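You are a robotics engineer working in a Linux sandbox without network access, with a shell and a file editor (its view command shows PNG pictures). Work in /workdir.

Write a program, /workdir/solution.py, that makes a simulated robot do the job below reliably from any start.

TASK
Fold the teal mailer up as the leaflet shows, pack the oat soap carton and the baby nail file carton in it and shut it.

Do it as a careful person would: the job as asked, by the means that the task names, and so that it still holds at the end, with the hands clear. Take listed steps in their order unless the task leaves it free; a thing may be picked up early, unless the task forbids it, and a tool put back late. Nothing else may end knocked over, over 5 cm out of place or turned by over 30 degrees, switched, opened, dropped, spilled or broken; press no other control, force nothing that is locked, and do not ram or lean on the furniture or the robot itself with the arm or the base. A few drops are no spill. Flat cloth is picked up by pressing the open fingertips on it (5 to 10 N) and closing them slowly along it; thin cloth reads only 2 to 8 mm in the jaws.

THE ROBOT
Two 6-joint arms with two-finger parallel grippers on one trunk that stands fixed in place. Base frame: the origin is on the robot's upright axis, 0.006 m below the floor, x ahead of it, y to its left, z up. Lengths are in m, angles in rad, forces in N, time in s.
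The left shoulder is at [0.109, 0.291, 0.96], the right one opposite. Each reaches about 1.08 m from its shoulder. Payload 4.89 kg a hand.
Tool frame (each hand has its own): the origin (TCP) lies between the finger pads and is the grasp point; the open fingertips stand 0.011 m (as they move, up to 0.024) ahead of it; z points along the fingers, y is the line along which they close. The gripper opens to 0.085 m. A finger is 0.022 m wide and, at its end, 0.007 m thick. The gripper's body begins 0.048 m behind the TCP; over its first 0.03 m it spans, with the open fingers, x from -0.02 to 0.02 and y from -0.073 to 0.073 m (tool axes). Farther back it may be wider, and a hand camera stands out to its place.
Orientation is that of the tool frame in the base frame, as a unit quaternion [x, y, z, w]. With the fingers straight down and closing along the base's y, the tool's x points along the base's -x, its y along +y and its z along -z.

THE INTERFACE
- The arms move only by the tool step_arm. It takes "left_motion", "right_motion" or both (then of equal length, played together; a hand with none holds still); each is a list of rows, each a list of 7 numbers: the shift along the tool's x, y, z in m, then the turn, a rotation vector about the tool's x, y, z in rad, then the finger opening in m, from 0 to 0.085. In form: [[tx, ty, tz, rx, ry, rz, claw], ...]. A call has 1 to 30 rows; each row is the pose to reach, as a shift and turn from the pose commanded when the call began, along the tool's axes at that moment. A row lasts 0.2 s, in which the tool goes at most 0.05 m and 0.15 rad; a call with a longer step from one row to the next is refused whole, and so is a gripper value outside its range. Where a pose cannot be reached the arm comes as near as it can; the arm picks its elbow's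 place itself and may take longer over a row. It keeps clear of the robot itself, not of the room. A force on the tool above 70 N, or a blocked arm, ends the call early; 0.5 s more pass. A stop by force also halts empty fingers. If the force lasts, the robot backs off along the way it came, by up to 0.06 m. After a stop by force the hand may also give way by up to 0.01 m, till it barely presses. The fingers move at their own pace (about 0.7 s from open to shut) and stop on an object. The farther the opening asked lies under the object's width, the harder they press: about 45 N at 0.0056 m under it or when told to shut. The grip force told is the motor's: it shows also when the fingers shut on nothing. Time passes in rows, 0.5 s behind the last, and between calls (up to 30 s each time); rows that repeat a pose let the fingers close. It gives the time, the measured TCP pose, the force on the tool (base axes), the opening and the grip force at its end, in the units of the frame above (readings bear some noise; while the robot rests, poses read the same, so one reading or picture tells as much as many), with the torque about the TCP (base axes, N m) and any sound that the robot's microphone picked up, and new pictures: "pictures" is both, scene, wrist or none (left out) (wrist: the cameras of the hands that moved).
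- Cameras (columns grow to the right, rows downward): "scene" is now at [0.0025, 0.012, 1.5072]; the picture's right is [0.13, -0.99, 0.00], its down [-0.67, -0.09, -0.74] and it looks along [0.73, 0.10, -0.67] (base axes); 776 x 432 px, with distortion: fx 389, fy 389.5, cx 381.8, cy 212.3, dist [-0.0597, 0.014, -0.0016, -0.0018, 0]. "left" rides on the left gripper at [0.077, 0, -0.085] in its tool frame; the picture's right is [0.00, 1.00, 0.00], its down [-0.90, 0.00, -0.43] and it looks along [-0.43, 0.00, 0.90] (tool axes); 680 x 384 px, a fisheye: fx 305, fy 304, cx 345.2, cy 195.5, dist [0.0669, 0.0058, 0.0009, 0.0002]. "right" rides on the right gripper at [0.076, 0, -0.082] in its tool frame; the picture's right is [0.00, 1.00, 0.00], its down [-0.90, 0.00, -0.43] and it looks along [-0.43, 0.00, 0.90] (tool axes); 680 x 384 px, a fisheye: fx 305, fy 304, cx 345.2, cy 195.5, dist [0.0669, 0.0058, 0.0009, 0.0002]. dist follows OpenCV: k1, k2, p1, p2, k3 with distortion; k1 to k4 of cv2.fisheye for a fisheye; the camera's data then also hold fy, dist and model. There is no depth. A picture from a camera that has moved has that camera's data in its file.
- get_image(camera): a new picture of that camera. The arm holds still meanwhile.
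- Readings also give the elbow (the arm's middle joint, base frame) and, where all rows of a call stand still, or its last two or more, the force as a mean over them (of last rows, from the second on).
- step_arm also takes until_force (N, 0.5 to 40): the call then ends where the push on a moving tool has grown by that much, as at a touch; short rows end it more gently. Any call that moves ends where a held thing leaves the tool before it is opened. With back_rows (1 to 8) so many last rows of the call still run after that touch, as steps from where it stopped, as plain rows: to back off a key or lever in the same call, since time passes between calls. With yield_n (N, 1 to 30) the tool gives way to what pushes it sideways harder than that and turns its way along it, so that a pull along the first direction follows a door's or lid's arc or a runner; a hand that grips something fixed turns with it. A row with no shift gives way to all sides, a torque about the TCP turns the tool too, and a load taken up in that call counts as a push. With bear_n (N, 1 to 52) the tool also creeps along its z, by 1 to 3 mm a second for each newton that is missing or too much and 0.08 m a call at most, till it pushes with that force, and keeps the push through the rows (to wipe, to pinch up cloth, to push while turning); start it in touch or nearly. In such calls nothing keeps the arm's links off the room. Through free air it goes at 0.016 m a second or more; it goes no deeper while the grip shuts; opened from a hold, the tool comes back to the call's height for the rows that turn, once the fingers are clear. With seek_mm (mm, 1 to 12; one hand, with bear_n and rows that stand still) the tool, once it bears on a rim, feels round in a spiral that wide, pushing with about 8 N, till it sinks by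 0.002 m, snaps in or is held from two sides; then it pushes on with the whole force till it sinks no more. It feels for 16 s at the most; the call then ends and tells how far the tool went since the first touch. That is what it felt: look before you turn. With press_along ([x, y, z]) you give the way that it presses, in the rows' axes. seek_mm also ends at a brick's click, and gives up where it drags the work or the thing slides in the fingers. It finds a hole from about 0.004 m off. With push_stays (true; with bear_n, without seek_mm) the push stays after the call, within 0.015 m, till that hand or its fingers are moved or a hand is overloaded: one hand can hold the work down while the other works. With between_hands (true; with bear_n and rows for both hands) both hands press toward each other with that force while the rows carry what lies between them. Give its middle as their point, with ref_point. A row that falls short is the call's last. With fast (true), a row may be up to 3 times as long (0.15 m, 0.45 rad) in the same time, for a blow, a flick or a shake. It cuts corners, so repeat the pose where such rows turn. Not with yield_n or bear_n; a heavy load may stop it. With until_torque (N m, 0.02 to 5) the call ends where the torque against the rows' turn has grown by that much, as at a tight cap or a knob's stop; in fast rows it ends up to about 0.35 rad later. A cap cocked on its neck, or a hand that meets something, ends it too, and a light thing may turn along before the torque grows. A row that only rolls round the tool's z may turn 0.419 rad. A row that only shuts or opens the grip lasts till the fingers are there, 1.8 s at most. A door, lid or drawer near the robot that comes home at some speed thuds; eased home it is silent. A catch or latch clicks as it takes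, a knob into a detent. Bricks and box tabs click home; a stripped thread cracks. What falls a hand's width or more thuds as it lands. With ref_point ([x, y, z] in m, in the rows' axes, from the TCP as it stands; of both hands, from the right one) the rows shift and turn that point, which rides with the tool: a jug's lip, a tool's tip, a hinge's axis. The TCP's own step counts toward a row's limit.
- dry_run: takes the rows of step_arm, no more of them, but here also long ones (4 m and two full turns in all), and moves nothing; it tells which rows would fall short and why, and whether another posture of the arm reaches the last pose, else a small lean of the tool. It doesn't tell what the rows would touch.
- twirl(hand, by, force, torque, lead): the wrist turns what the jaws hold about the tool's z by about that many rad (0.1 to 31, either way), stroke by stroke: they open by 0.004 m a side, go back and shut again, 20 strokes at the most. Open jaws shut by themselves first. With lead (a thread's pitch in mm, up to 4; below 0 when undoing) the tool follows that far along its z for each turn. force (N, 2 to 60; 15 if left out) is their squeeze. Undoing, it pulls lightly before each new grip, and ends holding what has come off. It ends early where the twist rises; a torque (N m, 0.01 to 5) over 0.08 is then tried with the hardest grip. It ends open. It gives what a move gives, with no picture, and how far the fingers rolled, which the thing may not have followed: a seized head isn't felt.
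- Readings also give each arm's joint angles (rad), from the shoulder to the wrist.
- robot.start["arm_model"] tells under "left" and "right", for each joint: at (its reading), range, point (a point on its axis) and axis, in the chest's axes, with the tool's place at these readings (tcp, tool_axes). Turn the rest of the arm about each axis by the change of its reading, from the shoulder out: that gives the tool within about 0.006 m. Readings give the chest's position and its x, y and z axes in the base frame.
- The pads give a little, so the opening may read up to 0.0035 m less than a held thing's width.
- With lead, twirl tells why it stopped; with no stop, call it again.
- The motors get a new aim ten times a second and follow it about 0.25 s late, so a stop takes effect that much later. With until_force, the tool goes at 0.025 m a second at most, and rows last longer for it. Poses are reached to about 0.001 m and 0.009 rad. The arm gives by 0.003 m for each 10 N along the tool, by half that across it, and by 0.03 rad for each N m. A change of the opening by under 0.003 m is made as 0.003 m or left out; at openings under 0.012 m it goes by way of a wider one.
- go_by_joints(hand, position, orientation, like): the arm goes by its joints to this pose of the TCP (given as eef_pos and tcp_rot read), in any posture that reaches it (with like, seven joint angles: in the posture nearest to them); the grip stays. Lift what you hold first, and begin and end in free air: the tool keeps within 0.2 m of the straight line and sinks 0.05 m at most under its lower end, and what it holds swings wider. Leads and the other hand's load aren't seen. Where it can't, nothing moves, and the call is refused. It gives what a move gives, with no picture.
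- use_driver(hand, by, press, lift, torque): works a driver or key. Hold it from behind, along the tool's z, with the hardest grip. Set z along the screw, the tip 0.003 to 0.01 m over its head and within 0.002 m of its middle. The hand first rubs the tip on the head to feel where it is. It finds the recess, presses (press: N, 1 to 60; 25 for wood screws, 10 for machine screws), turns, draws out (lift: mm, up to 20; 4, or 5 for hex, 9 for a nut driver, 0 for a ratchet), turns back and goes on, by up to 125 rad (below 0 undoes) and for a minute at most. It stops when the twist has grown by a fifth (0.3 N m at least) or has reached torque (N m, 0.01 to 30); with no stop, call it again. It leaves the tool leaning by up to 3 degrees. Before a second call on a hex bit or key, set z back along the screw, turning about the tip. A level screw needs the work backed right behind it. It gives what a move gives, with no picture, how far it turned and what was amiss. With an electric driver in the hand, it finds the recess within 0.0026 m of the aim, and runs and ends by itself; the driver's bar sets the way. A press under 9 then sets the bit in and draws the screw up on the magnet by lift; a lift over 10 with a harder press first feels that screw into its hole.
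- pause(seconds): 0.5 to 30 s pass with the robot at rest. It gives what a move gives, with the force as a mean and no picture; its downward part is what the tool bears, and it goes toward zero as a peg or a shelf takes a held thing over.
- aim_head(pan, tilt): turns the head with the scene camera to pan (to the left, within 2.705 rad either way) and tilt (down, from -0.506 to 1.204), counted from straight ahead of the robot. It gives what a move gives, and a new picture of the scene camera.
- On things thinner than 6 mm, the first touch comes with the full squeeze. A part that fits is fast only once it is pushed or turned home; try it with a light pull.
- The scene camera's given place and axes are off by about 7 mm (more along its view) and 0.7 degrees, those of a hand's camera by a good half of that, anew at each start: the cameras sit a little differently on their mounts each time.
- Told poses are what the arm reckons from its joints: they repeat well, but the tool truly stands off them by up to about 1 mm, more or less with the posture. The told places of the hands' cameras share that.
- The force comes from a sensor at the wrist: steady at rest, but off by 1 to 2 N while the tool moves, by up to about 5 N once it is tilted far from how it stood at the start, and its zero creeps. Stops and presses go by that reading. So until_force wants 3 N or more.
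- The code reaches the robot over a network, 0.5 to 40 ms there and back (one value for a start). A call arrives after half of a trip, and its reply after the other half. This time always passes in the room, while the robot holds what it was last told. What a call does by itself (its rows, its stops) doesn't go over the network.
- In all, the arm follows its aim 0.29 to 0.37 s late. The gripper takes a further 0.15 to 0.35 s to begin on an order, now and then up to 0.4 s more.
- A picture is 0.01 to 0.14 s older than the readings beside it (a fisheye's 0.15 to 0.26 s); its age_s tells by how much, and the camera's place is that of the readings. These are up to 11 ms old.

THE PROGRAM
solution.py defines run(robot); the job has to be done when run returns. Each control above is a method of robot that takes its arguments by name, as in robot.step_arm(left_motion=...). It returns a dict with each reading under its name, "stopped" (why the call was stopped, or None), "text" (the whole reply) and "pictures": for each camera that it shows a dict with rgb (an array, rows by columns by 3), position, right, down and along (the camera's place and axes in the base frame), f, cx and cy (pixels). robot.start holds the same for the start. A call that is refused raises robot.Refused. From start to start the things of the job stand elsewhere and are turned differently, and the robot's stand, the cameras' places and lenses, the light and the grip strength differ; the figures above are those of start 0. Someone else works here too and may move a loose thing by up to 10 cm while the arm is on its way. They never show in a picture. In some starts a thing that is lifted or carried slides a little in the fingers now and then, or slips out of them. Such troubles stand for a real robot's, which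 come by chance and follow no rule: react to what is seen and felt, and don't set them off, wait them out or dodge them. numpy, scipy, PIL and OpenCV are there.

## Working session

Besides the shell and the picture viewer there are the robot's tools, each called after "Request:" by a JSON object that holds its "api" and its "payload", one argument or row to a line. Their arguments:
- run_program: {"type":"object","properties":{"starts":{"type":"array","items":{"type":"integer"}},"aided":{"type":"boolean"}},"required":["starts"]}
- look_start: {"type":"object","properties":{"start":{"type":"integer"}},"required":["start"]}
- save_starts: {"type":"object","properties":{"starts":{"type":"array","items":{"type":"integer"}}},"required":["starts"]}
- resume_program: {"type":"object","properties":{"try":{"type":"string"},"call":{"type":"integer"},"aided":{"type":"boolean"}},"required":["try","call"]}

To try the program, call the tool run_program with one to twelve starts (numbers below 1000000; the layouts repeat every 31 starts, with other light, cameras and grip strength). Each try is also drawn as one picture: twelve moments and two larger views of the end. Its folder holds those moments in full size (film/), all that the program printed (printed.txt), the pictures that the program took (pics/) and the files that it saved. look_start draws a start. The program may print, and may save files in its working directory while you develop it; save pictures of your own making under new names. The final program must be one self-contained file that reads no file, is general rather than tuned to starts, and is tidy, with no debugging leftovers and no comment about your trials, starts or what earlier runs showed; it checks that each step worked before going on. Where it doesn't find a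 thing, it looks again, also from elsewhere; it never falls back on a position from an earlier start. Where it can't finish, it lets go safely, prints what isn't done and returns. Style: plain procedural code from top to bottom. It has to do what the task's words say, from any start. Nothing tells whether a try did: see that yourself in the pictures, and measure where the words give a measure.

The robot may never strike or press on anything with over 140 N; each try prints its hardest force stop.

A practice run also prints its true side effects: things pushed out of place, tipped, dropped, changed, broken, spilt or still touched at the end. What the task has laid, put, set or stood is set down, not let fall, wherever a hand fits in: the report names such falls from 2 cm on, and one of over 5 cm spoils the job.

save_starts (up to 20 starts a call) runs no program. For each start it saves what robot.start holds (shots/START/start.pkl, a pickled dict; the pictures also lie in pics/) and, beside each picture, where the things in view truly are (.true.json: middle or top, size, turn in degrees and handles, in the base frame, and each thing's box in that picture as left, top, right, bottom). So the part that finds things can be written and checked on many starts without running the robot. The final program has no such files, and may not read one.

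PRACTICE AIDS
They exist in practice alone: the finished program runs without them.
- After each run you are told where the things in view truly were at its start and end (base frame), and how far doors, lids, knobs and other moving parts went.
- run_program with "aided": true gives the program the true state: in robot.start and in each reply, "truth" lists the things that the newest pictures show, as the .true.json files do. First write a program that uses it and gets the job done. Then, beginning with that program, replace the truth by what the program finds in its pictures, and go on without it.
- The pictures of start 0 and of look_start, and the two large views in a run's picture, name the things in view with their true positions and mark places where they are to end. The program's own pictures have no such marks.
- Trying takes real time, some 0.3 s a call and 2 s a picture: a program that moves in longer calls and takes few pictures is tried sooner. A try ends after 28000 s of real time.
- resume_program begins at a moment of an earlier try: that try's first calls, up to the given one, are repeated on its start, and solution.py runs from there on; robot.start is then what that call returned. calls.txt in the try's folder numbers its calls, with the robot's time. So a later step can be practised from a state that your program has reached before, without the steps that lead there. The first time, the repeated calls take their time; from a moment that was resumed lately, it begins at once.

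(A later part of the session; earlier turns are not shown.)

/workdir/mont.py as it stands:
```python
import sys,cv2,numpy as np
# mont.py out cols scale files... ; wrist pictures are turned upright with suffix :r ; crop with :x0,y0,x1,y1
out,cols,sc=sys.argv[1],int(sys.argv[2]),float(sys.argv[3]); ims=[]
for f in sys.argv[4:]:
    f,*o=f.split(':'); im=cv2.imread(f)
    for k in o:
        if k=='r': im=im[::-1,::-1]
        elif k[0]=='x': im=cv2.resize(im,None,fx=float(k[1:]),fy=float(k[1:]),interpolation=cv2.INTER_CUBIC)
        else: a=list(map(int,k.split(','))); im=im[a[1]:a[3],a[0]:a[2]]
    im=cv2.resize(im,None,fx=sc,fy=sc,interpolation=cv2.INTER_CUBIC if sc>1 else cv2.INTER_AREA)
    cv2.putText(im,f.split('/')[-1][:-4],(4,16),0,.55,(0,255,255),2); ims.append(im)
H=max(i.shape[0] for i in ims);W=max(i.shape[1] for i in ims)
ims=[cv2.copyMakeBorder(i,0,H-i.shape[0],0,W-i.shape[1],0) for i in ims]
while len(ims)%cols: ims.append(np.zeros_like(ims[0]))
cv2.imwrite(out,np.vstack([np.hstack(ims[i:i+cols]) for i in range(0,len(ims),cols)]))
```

```bash
cd /workdir && ls && ls dev && cat dev/lib.py
```

```text
a.png
dev
geo.py
last.sh
m0.png
m1.png
mont.py
pics
runs
shots
solution.py
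start0
tab.py
__pycache__
cam.py
kin.py
lib.py
steps.py
import numpy as np
from scipy.spatial.transform import Rotation as Ro, Slerp
np.set_printoptions(precision=1,suppress=True,linewidth=200)
L,R='left','right'
class S: pass
def unit(v): v=np.asarray(v,float); return v/np.linalg.norm(v)
def init(robot):
    S.robot=robot; S.r=robot.start; S.cmd={}; S.gap={}; S.n=0; S.T={}
    for h in (L,R): S.cmd[h]=meas(h); S.gap[h]=float(np.clip(S.r[h+'_finger_gap'],0,.085)); S.gap[h]*=S.gap[h]>.001
    note(S.r)
def note(r):
    S.r=r; S.new=[]
    for t in (r.get('truth') or []):
        if isinstance(t,dict): S.T[t['name']]=t; S.new.append(t['name'])
def meas(h): return np.array(S.r[h+'_eef_pos']),Ro.from_quat(S.r[h+'_tcp_rot'])
def setM(c,yaw): S.o=np.array(c,float); S.M=Ro.from_euler('z',yaw,degrees=True)
def tip_ahead(g):
    a=np.arcsin((g/2-.0051)/.0572); return .024-.0572*(1-np.cos(a))*.935
def ori(z,x):
    z=unit(z); x=np.asarray(x,float); x=unit(x-z*(x@z)); return Ro.from_matrix(np.c_[x,np.cross(z,x),z])
def rot(ax,a): return Ro.from_euler(ax,a,degrees=True)
def P(p,Rm,g=0,at=(0,0,0)):
    """pose: tool point `at` (mm, from the middle between the finger ends) at p (mm, M frame)"""
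    Rw=S.M*Rm; return (S.o+S.M.apply(np.array(p)/1000)-Rw.apply(np.array(at)/1000+[0,0,tip_ahead(g/1000)]),Rw,g/1000)
def where(h,at=(0,0,0),cmd=False):
    p,Rw=S.cmd[h] if cmd else meas(h)
    return S.M.inv().apply(p+Rw.apply(np.array(at)/1000+[0,0,tip_ahead(max(0,S.r[h+'_finger_gap']))])-S.o)*1000
def force(h): return S.M.inv().apply(S.r.get(h+'_mean force',S.r[h+'_force']))
def angles(): return ' '.join(f"{''.join(w[0] for w in n.split()[2:])}={S.T[n]['now']:.0f}" for n in sorted(set(S.new)) if abs(S.T[n].get('now',0))>=1)
def log(*a):
    with open('log.txt','a') as f: print(*a,file=f)
def report(tag='',hands=(L,R)):
    r=S.r; ex=[l[:130] for l in r['text'].split('\n') if (l.split(':')[0] not in r or 'sound' in l or l.startswith('stopped') or 'hear' in l) and 'as much as was asked' not in l and not l.startswith('pic')]
    m=''
    if 'teal mailer' in S.new:
        t=S.T['teal mailer']; m=f"M{S.M.inv().apply(t['centre']-S.o)*1000} {t['yaw']} {t['tilt']}"
    if m==getattr(S,'lastm',0): m=''
    else: S.lastm=m
    log(S.n,tag,*[f"{h[0]}{where(h)} F{force(h)} g{r[h+'_finger_gap']*1000:.1f}".replace('  ',' ').replace('[ ','[') for h in hands],'STOP' if r['stopped'] else '',*ex,angles(),m)
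def move(left=None,right=None,step=40,turn=.13,hold=0,tag='',**kw):
    W={h:(w if isinstance(w,list) else [w]) for h,w in ((L,left),(R,right)) if w is not None}
    n=max(map(len,W.values())); path={h:[] for h in W}; last={h:S.cmd[h]+(S.gap[h],) for h in W}
    for i in range(n):
        nx={h:W[h][min(i,len(W[h])-1)] for h in W}
        k=max(int(np.ceil(max(np.linalg.norm(nx[h][0]-last[h][0])*1000/step,(last[h][1].inv()*nx[h][1]).magnitude()/turn,1e-6))) for h in W)
        for h in W:
            a,b=last[h],nx[h]; rv=(a[1].inv()*b[1]).as_rotvec()
            ta=a[0]+a[1].apply([0,0,.024]); tb=b[0]+b[1].apply([0,0,.024])
            for j in range(1,k+1):
                Rj=a[1]*Ro.from_rotvec(rv*j/k); path[h].append((ta+(tb-ta)*j/k-Rj.apply([0,0,.024]),Rj,b[2]))
        last=nx
    for h in W: path[h]+=[path[h][-1]]*hold
    N=len(path[h]); pics=kw.pop('pictures',None)
    for i in range(0,N,30):
        a={}
        for h in W:
            p0,R0=S.cmd[h]; a[h+'_motion']=[[*map(float,R0.inv().apply(p-p0)),*map(float,(R0.inv()*Rr).as_rotvec()),float(g)] for p,Rr,g in path[h][i:i+30]]
        if pics and (i+30>=N or 'until_force' in kw): a['pictures']=pics
        note(S.robot.step_arm(**a,**kw)); S.n+=1
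        odd=S.r['stopped'] or 'bear_n' in kw or 'out of reach' in S.r['text']
        for h in W:
            e=path[h][i:i+30][-1]; S.gap[h]=e[2]; S.cmd[h]=meas(h) if odd else e[:2]
        if S.r['stopped']: break
    report(tag,W); return S.r
def shift(h,d,g=None):
    p,Rw=S.cmd[h]; return (p+S.M.apply(np.array(d)/1000),Rw,S.gap[h] if g is None else g/1000)
def look(c='scene',tag=''):
    r=S.robot.get_image(camera=c); S.n+=1; old=S.r; note(r); S.r={**old,**r}; log(S.n,tag,angles()); return r['pictures'][c]

def press(h,n,rows=8,d=(0,0,-1)):
    a=S.cmd[h][1].inv().apply(S.M.apply(unit(d)))
    note(S.robot.step_arm(**{h+'_motion':[[0,0,0,0,0,0,S.gap[h]]]*rows},bear_n=n,push_stays=True,press_along=[*map(float,a)])); S.n+=1
    S.cmd[h]=meas(h); report('press',[h])
def along(h,d): return [*map(float,S.cmd[h][1].inv().apply(S.M.apply(unit(d))))]
def trueM():
    t=S.T['teal mailer']; setM([*t['centre'][:2],S.o[2]],t['yaw'])
def release(h,d=(0,0,35)):
    t=shift(h,d)
    for i in range(3):
        move(**{h:t},step=20,hold=1,tag='release'); S.cmd[h]=meas(h)
        if not S.r['stopped']: break
```

```bash
cd /workdir && cat dev/steps.py && cat solution.py && cat last.sh && cat dev/kin.py && cat dev/cam.py
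```

```text
from lib import *
D=ori([0,0,-1],[0,-1,0])
sind=lambda a:np.sin(np.radians(a)); cosd=lambda a:np.cos(np.radians(a))
H={1:R,-1:L}
def mv(h,w,**k): return move(**{h:w},**k)
def hold(h,p,Rm,g,n=35,z0=15):
    mv(h,[P([*p,110],Rm,g),P([*p,z0],Rm,g)])
    mv(h,P([*p,-10],Rm,g),step=4,until_force=4); press(h,n)
def park(h): s=1 if h==R else -1; return P([s*210,-90,190],rot('y',s*25)*D,40)
def touch(h,p,Rm,g,at):
    mv(h,P([*p,10],Rm,g,at)); mv(h,P([*p,-10],Rm,g,at),step=4,until_force=4)
    z=where(h,at)[2]; log('z',z); return z
def back(peak=136,phi=72):
    RH=rot('z',35)*rot('x',30)*D; g=82; at=(0,g/2,0); R0=rot('y',-4)*D; Y=186
    move([P([-60,120,120],R0,g),P([-145,Y,40],R0,g,at)],P([45,-30,130],RH,60))
    hold(R,[45,-30],RH,60,z0=20)
    z=touch(L,[-145,Y],R0,g,at)
    mv(L,P([-132.5,Y,z],R0,g,at),step=3,hold=1)
    def on(a,r): return P([-81.7-r*cosd(a)-1.5*sind(a),Y,z+1.5+r*sind(a)-1.5*cosd(a)],R0,g,at)
    mv(L,[on(a,50.8-a/15) for a in range(3,46,3)]+[on(a,47.8-(a-45)/3) for a in range(52,102,7)],hold=3,tag='100',pictures='wrist')
    def pinch(th,ph,g,t=22):
        Rl=rot('x',ph)
        return P(np.array([0,56.5,1.5])+rot('x',th).apply([0,63,0])+Rl.apply([-81.7,Y-119.5,t]),Rl*D,g)
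    mv(L,[pinch(0,0,60,28)]*3+[pinch(0,0,0)],hold=2,tag='pinch',pictures='wrist')
    f=lambda t:phi*sind(t*90/peak)
    for a,b in ((6,46),(52,95),(101,peak+1)):
        mv(L,[pinch(t,f(t),0) for t in range(a,b,7)],hold=20*(b>100),tag=str(b),pictures='scene')
    report('',[R])
    mv(L,[pinch(t,55+(t-80)*(phi-55)/(peak-80),0) for t in range(peak-7,79,-7)],tag='80')
    mv(L,[pinch(80,55,50,26)]*2,tag='open')
    mv(L,[pinch(80,55,50,80),park(L)],tag='rel',pictures='both')
    release(R)
def lift_edge(h,c,u,length,Rm,g,at):
    c=np.array([*c,0.]); u=np.array([*u,0.]); Z=np.array([0,0,1.])
    for attempt in range(4):
        z=touch(h,(c+u*(length+8))[:2],Rm,g,at); f0=force(h); r=length-3.5
        on=lambda a,r:P(c+u*(r*cosd(a)+1.5*sind(a))+Z*(z+1.5+r*sind(a)-1.5*cosd(a)),Rm,g,at)
        for i in range(4):
            mv(h,on(0,r),step=3,hold=1); f=(force(h)-f0)@u
            if 8<f<15: break
            r-=np.clip((11.5-f)/2.8,-3,3.5)
        for part in ((.7,1.4,2.2,3,4.5,6.5,9),(12,15,18,21),(24,27,30,33)):
            mv(h,[on(a,r-a/15) for a in part],tag=str(part[-1])); f=(force(h)-f0)@u
            if f<2: break
            if f<8:
                r-=(11-f)/2.8; mv(h,on(part[-1],r-part[-1]/15))
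        else: break
        mv(h,shift(h,u*25))
    return z
def front(peak=136):
    RR=rot('y',20)*D; at=(-11,-7,0); X=38
    mv(R,P([X+30,-127,60],RR,0,at),pictures='wrist')
    hold(L,[0,27],rot('x',-4)*D,82,42)
    z=lift_edge(R,[X,-56.5],[0,-1],62.5,RR,0,at)
    def on(a,r,k=40): return P([X,-56.5-r*cosd(a)-1.5*sind(a),z+1.5+r*sind(a)-1.5*cosd(a)],rot('y',k)*D,0,at)
    mv(R,[on(a,max(48,55.5-(a-45)/3),min(40,20+(a-38)/2)) for a in range(38,peak+1,7)],hold=20,tag='136',pictures='scene')
    mv(R,[on(a,50) for a in range(125,55,-15)]+[P([X+20,-110,50],rot('y',40)*D,0,at)],tag='rel')
def ear(s,e,wall,peak=145):
    """s: side, e: -1 front, +1 back"""
    h=H[s]; Rm=rot('y',s*45)*D; W=rot('x',e*wall)
    def on(a,r=40,off=0):
        n=W.apply([s*sind(a),0,-cosd(a)])
        p=np.array([s*90,e*56.5,1.5])+W.apply([s*r*cosd(a),32,r*sind(a)]*np.array([1,e,1]))+(1.5+off)*n
        m=Rm.inv().apply(n)
        return P(p,Rm,0,(-11*np.clip(m[0]*3,-1,1),-7*np.clip(m[1]*3,-1,1),0))
    a=on(0,40,10); out=(a[0]+S.M.apply([s*.04,0,.01]),)+a[1:]
    mv(h,[(out[0]+[0,0,.05],)+a[1:],out,a],tag='ear0',pictures='wrist')
    mv(h,[on(a) for a in np.linspace(0,peak,16)],hold=20,tag='ear',pictures='wrist')
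    mv(h,[on(a) for a in np.linspace(peak,70,6)]+[P([s*160,0,70],Rm,0)],tag='rel',pictures='wrist')
def inner_hold(s):
    hold(H[s],[s*50,0],rot('y',s*15)*ori([0,0,-1],[s,0,0]),30)
def catch(s,X,Y,length,t):
    h=H[s]; g=44; at=(0,-s*g/2,0); R0=rot('y',s*8)*D
    mv(h,P([s*(X+length+8),Y,50],R0,g,at),pictures='wrist')
    z=lift_edge(h,[s*X,Y],[s,0],length,R0,g,at)
    def on(a,r): return P([s*(X+r*cosd(a)+1.5*sind(a)),Y,z+1.5+r*sind(a)-1.5*cosd(a)],R0,g,at)
    mv(h,[on(a,length-6-(a-33)/4) for a in range(39,94,6)],tag='93')
def side(s):
    h=H[s]; g=44; t=40
    catch(s,160,0,64.5,t)
    def pinch(al,g,up=0): return P([s*(93.3+69*cosd(al)),0,1.5+69*sind(al)+t+up],D,g)
    mv(h,[pinch(0,44),pinch(0,0)],hold=2,tag='pinch')
    mv(h,[pinch(a,0) for a in range(9,91,9)],hold=12,tag='up',pictures='wrist')
    mv(h,[pinch(a,0) for a in (80,70,60)]+[pinch(60,44)]*2,tag='open')
    mv(h,[pinch(60,44,40),P([s*215,0,135],rot('y',s*25)*D,60),P([s*205,0,62],rot('y',s*54)*D,60)],tag='out',pictures='wrist')
def roll(s):
    h=H[s]
    def B(al,psi,r): return np.array([93.3+69.5*cosd(al)+r*cosd(psi)+1.5*sind(psi),1.5+69.5*sind(al)+r*sind(psi)-1.5*cosd(psi)])
    def upper(b,lean,g): return P([s*b[0],0,b[1]],rot('y',s*lean)*D,g,(0,s*g/2,0))
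    def fork(psi,r,zA):
        b=B(90,psi,r); d=b-[96,zA]; return upper(b,np.degrees(np.arctan2(d[1],-d[0])),np.hypot(*d))
    mv(h,[upper(B(a,a+28,48),54,60) for a in range(32,89,8)],step=15,tag='rise',pictures='wrist')
    for w in ((135,46,56),(150,44,50),(165,42,43),(180,40,42),(190,39,41),(200,39,40),(210,38,38),(220,38,36),(230,38,34),(240,38,33),(250,38,33)):
        mv(h,fork(*w),step=4,hold=1,tag=str(w[0]),pictures='wrist' if w[0] in (150,180,200,220,240) else None)
        if force(h)[2]>12: break
    else:
        mv(h,P([s*89.8,0,32],D,8),hold=4,tag='pinch',pictures='wrist')
        mv(h,P([s*89.8,0,32],D,30),hold=2)
        mv(h,P([s*89.8,0,110],D,30),pictures='both')
def square(s,X=95.5,n=11):
    h=H[s]; Rm=ori([0,0,-1],[s,0,0]); g=84
    mv(h,[P([s*X,0,100],Rm,g),P([s*X,0,76],Rm,g)],hold=2,pictures='wrist'); f0=force(h)
    mv(h,P([s*X,0,55],Rm,g),step=3,until_force=4); z=where(h)[2]-n/3.3; Y=0
    top=lambda g:np.sqrt(66**2-(52-g/2)**2)
    for g2 in range(84,17,-6):
        z+=top(g2)-top(g); g=g2
        mv(h,[shift(h,[0,0,0],g),P([s*X,Y,z],Rm,g)],hold=2,tag='sq'); f=force(h)-f0
        z+=np.clip((f[2]-n)/5,-1.5,1.5); Y+=np.clip(f[1]/8,-1,1)
    look(h)
import sys; sys.path.insert(0,'/workdir/dev')
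from steps import *
def run(robot):
    init(robot); S.gap[R]=.018; S.gap[L]=.008
    setM([0.696,0.079,0.745],-92); look('right'); look('left'); trueM()
    mv(L,P([-90,0,28],D,8),step=3,hold=2)
    T=rot('x',38)*D
    mv(L,[P([-90,0,32],D,15)]*3+[P([-90,33,28],T,15)],step=10,pictures='wrist')
    mv(L,P([-90,33,28],T,11),hold=4)
    mv(L,P([-90,33,11],T,11),step=2,until_force=15,pictures='wrist')
    z=where(L)[2]
    for i in range(10):
        z-=2; mv(L,P([-90,33,z],T,11))
        if force(L)[2]>48: break
    mv(L,[P([-90,33,25],T,11)]*2+[P([-90,33,25],T,20)]*2+[P([-65,33,25],T,80)],hold=3,pictures='wrist')
    mv(L,P([-65,0,90],T,80),pictures='wrist')
    mv(R,shift(R,[0,0,50]),pictures='both'); mv(R,shift(R,[0,0,20]),pictures='both')
cd /workdir; D=$(ls -d runs/*|tail -1); cat $D/log.txt; grep -A12 Traceback $D/printed.txt; date
F=""; for f in $(ls $D/pics/*.png | grep -v /000_); do case $f in *scene*) F="$F $f:${CROP:-200,110,540,302}:x2";; *) F="$F $f";; esac; done; python3 mont.py a.png 4 0.55 $F
import numpy as np
def ik(h,p,Rw):
    s=1 if h=='left' else -1; B=np.array([.06,.42*s,.96]); M=Rw.as_matrix(); z=M[:,2]
    W=p-.242*z; d=W-B; a=np.arctan2(d[1],d[0])+s*np.arcsin(.127/np.hypot(d[0],d[1]))
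    f=np.array([np.cos(a),np.sin(a),0]); n=np.array([-f[1],f[0],0]); a5=np.cross(z,n); sing=np.linalg.norm(a5); a5/=sing
    P5=W-.1*a5; P4=P5+s*.127*n; e=P4-B; D=np.linalg.norm(e)
    q2=np.arctan2(e@f,e[2])-np.arccos(np.clip((.425**2+D*D-.392**2)/(2*.425*D),-1,1))
    E=B+.425*(np.sin(q2)*f+[0,0,np.cos(q2)])
    q7=np.arctan2(np.cross(-a5,M[:,0])@z,-a5@M[:,0])
    return dict(D=D,sing=np.degrees(np.arcsin(min(1,sing))),q7=np.degrees(q7),W=W,P5=P5,P4=P4,E=E,a5=a5,n=n)
import numpy as np, cv2
def cam_K(p): return np.array([[p['f'],0,p['cx']],[0,p.get('fy',p['f']),p['cy']],[0,0,1.]])
def cam_R(p): return np.array([p['right'],p['down'],p['along']],float)
def project(p,P):
    P=np.asarray(P,float); c=(P.reshape(-1,3)-p['position'])@cam_R(p).T
    d=np.asarray(p['dist'],float)
    if p['model']=='fisheye':
        r=np.hypot(c[:,0],c[:,1])+1e-12; t=np.arctan2(r,c[:,2]); t2=t*t
        s=t*(1+t2*(d[0]+t2*(d[1]+t2*(d[2]+t2*d[3]))))/r; x,y=c[:,0]*s,c[:,1]*s
    else:
        x,y=c[:,0]/c[:,2],c[:,1]/c[:,2]; r2=x*x+y*y; k=1+r2*(d[0]+r2*(d[1]+r2*d[4]))
        x,y=x*k+2*d[2]*x*y+d[3]*(r2+2*x*x), y*k+d[2]*(r2+2*y*y)+2*d[3]*x*y
    return np.stack([x*p['f']+p['cx'],y*p['fy']+p['cy']],-1).reshape(P.shape[:-1]+(2,))
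def rays(p,uv):
    uv=np.asarray(uv,float).reshape(-1,1,2); d=np.asarray(p['dist'],float)
    n=cv2.fisheye.undistortPoints(uv,cam_K(p),d) if p['model']=='fisheye' else cv2.undistortPoints(uv,cam_K(p),d)
    n=np.c_[n.reshape(-1,2),np.ones(len(uv))]@cam_R(p)
    return n/np.linalg.norm(n,axis=1)[:,None]
def on_plane(p,uv,z):
    r=rays(p,uv); o=np.asarray(p['position']); return o+r*((z-o[2])/r[:,2])[:,None]
def load(f):
    import json
    p=json.load(open(f[:-4]+'.json')); p['rgb']=cv2.imread(f)[:,:,::-1].copy(); return p
```

```bash
cd /workdir && sh last.sh; ls runs; ls start0/pics
```

```text
1  bw=89 fw=91 liw=126 llw=106 low=90 lwt=48 rbe=78 rfe=80
2  bw=89 fw=91 lfe=90 liw=126 llw=106 low=90 lwt=48 rbe=78 rfe=80
3  l[-89.5  0.3 32.5] F[-3.8 -2.9 14.7] g10.1  bw=89 fw=91 lfe=90 liw=122 llw=102 low=90 lwt=56 rbe=78 rfe=80 M[0. 0. 2.] -91.0 0
4  l[-88.9 31.9 29.8] F[-3.1 -0.3 4.2] g15.2  bw=90 fw=91 liw=126 llw=85 low=90 lwt=47 rbe=76 rfe=77 M[-1.2 12.   2. ] -97.0 0
5  l[-88.7 32.1 28.9] F[-2.6 -1.4 3.7] g12.1  bw=90 fw=91 liw=123 llw=85 low=90 lwt=54 rbe=76 rfe=76 M[-0.2 14.   2. ] -96.0 0
6  l[-87.3 32.2 20.7] F[-0.5 0.4 -1.3] g12.9 STOP stopped in row 4 (left hand): the held thing left the tool; the commanded pose is now the measured one bw=82 fw=91 liw=123 llw=85 low=90 lwt=53 rbe=76 rfe=75 M[ 0.8 14.   2. ] -95.0 0
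7  l[-89.6 32.8 20.4] F[1.3 -0.9 1.2] g12.1  bw=82 fw=91 liw=122 llw=85 low=90 lwt=55 rbe=76 rfe=74 M[-0.3 15.   2. ] -94.0 0
8  l[-90.  32.9 20.2] F[1.5 -2.1 2.8] g11.7  bw=82 fw=91 liw=121 llw=85 low=90 lwt=57 rbe=76 rfe=74 
9  l[-89.7 33.3 19.7] F[-1. -2.5 7.5] g11.7  bw=82 fw=91 liw=120 llw=85 low=90 lwt=58 rbe=76 rfe=74 
10  l[-89.6 33.2 19.3] F[-1.3 -3.3 11.7] g11.7  bw=82 fw=91 liw=120 llw=85 low=90 lwt=58 rbe=76 rfe=74 
11  l[-89.6 33.2 19.2] F[-1.4 -3.1 13.8] g11.7  bw=82 fw=91 liw=120 llw=85 low=90 lwt=59 rbe=76 rfe=74 
12  l[-89.6 33.  18.8] F[-1.5 -3.1 18.3] g11.7  bw=82 fw=91 liw=119 llw=85 low=90 lwt=60 rbe=76 rfe=74 
13  l[-89.7 33.  18.1] F[-1.6 -2.9 22.6] g11.7  bw=82 fw=91 liw=118 llw=85 low=90 lwt=62 rbe=76 rfe=74 
14  l[-89.9 33.  17.9] F[-1.3 -3.1 25.1] g11.7  bw=82 fw=91 liw=117 llw=85 low=90 lwt=63 rbe=76 rfe=74 
15  l[-89.9 32.9 17.6] F[-1.4 -3.3 29.5] g11.7  bw=82 fw=91 liw=115 llw=85 low=90 lwt=64 rbe=76 rfe=74 
16  l[-89.8 32.8 17.4] F[-2.1 -3.7 33.4] g11.7  bw=82 fw=91 liw=114 llw=85 low=90 lwt=65 rbe=76 rfe=74 
17  l[-66.4 34.  28.4] F[-4.9 0.8 5.5] g80.0  bw=80 fw=92 liw=82 llw=85 low=90 lwt=49 rbe=76 rfe=88 M[12.7 17.2  2. ] -97.0 0
18  l[-64.3  1.2 89.8] F[0.2 2.1 -2.4] g80.0  bw=66 fw=92 lbe=84 lfe=88 liw=75 low=52 lwt=34 rbe=76 rfe=87 M[10.8 12.2  2. ] -96.0 0
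19  r[97.6 0.5 99.8] F[0.6 0.7 -0.4] g16.4  bw=66 fw=75 lbe=84 lfe=84 liw=75 llw=85 low=52 lwt=34 rbe=76 rfe=83 M[10.8 11.2  2. ] -96.0 0
20  r[98.2  0.4 119.6] F[-0.2 0.3 0.1] g16.4  bw=66 fw=75 lbe=84 lfe=84 liw=75 llw=85 low=52 lwt=34 rbe=76 rfe=83 
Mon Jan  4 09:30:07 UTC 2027
003_start0
004_start17
005_start17
006_start17
007_start17
008_start17
009_start17
010_start17
011_start17
012_start17
013_start17
014_start17
015_start17
016_start17
017_start17
018_start17
019_start17
020_start17
021_start17
022_start17
023_start17
024_start17
025_start17
026_start17
027_start17
028_start17
000_left.json
000_left.png
000_right.json
000_right.png
000_scene.json
000_scene.png
```

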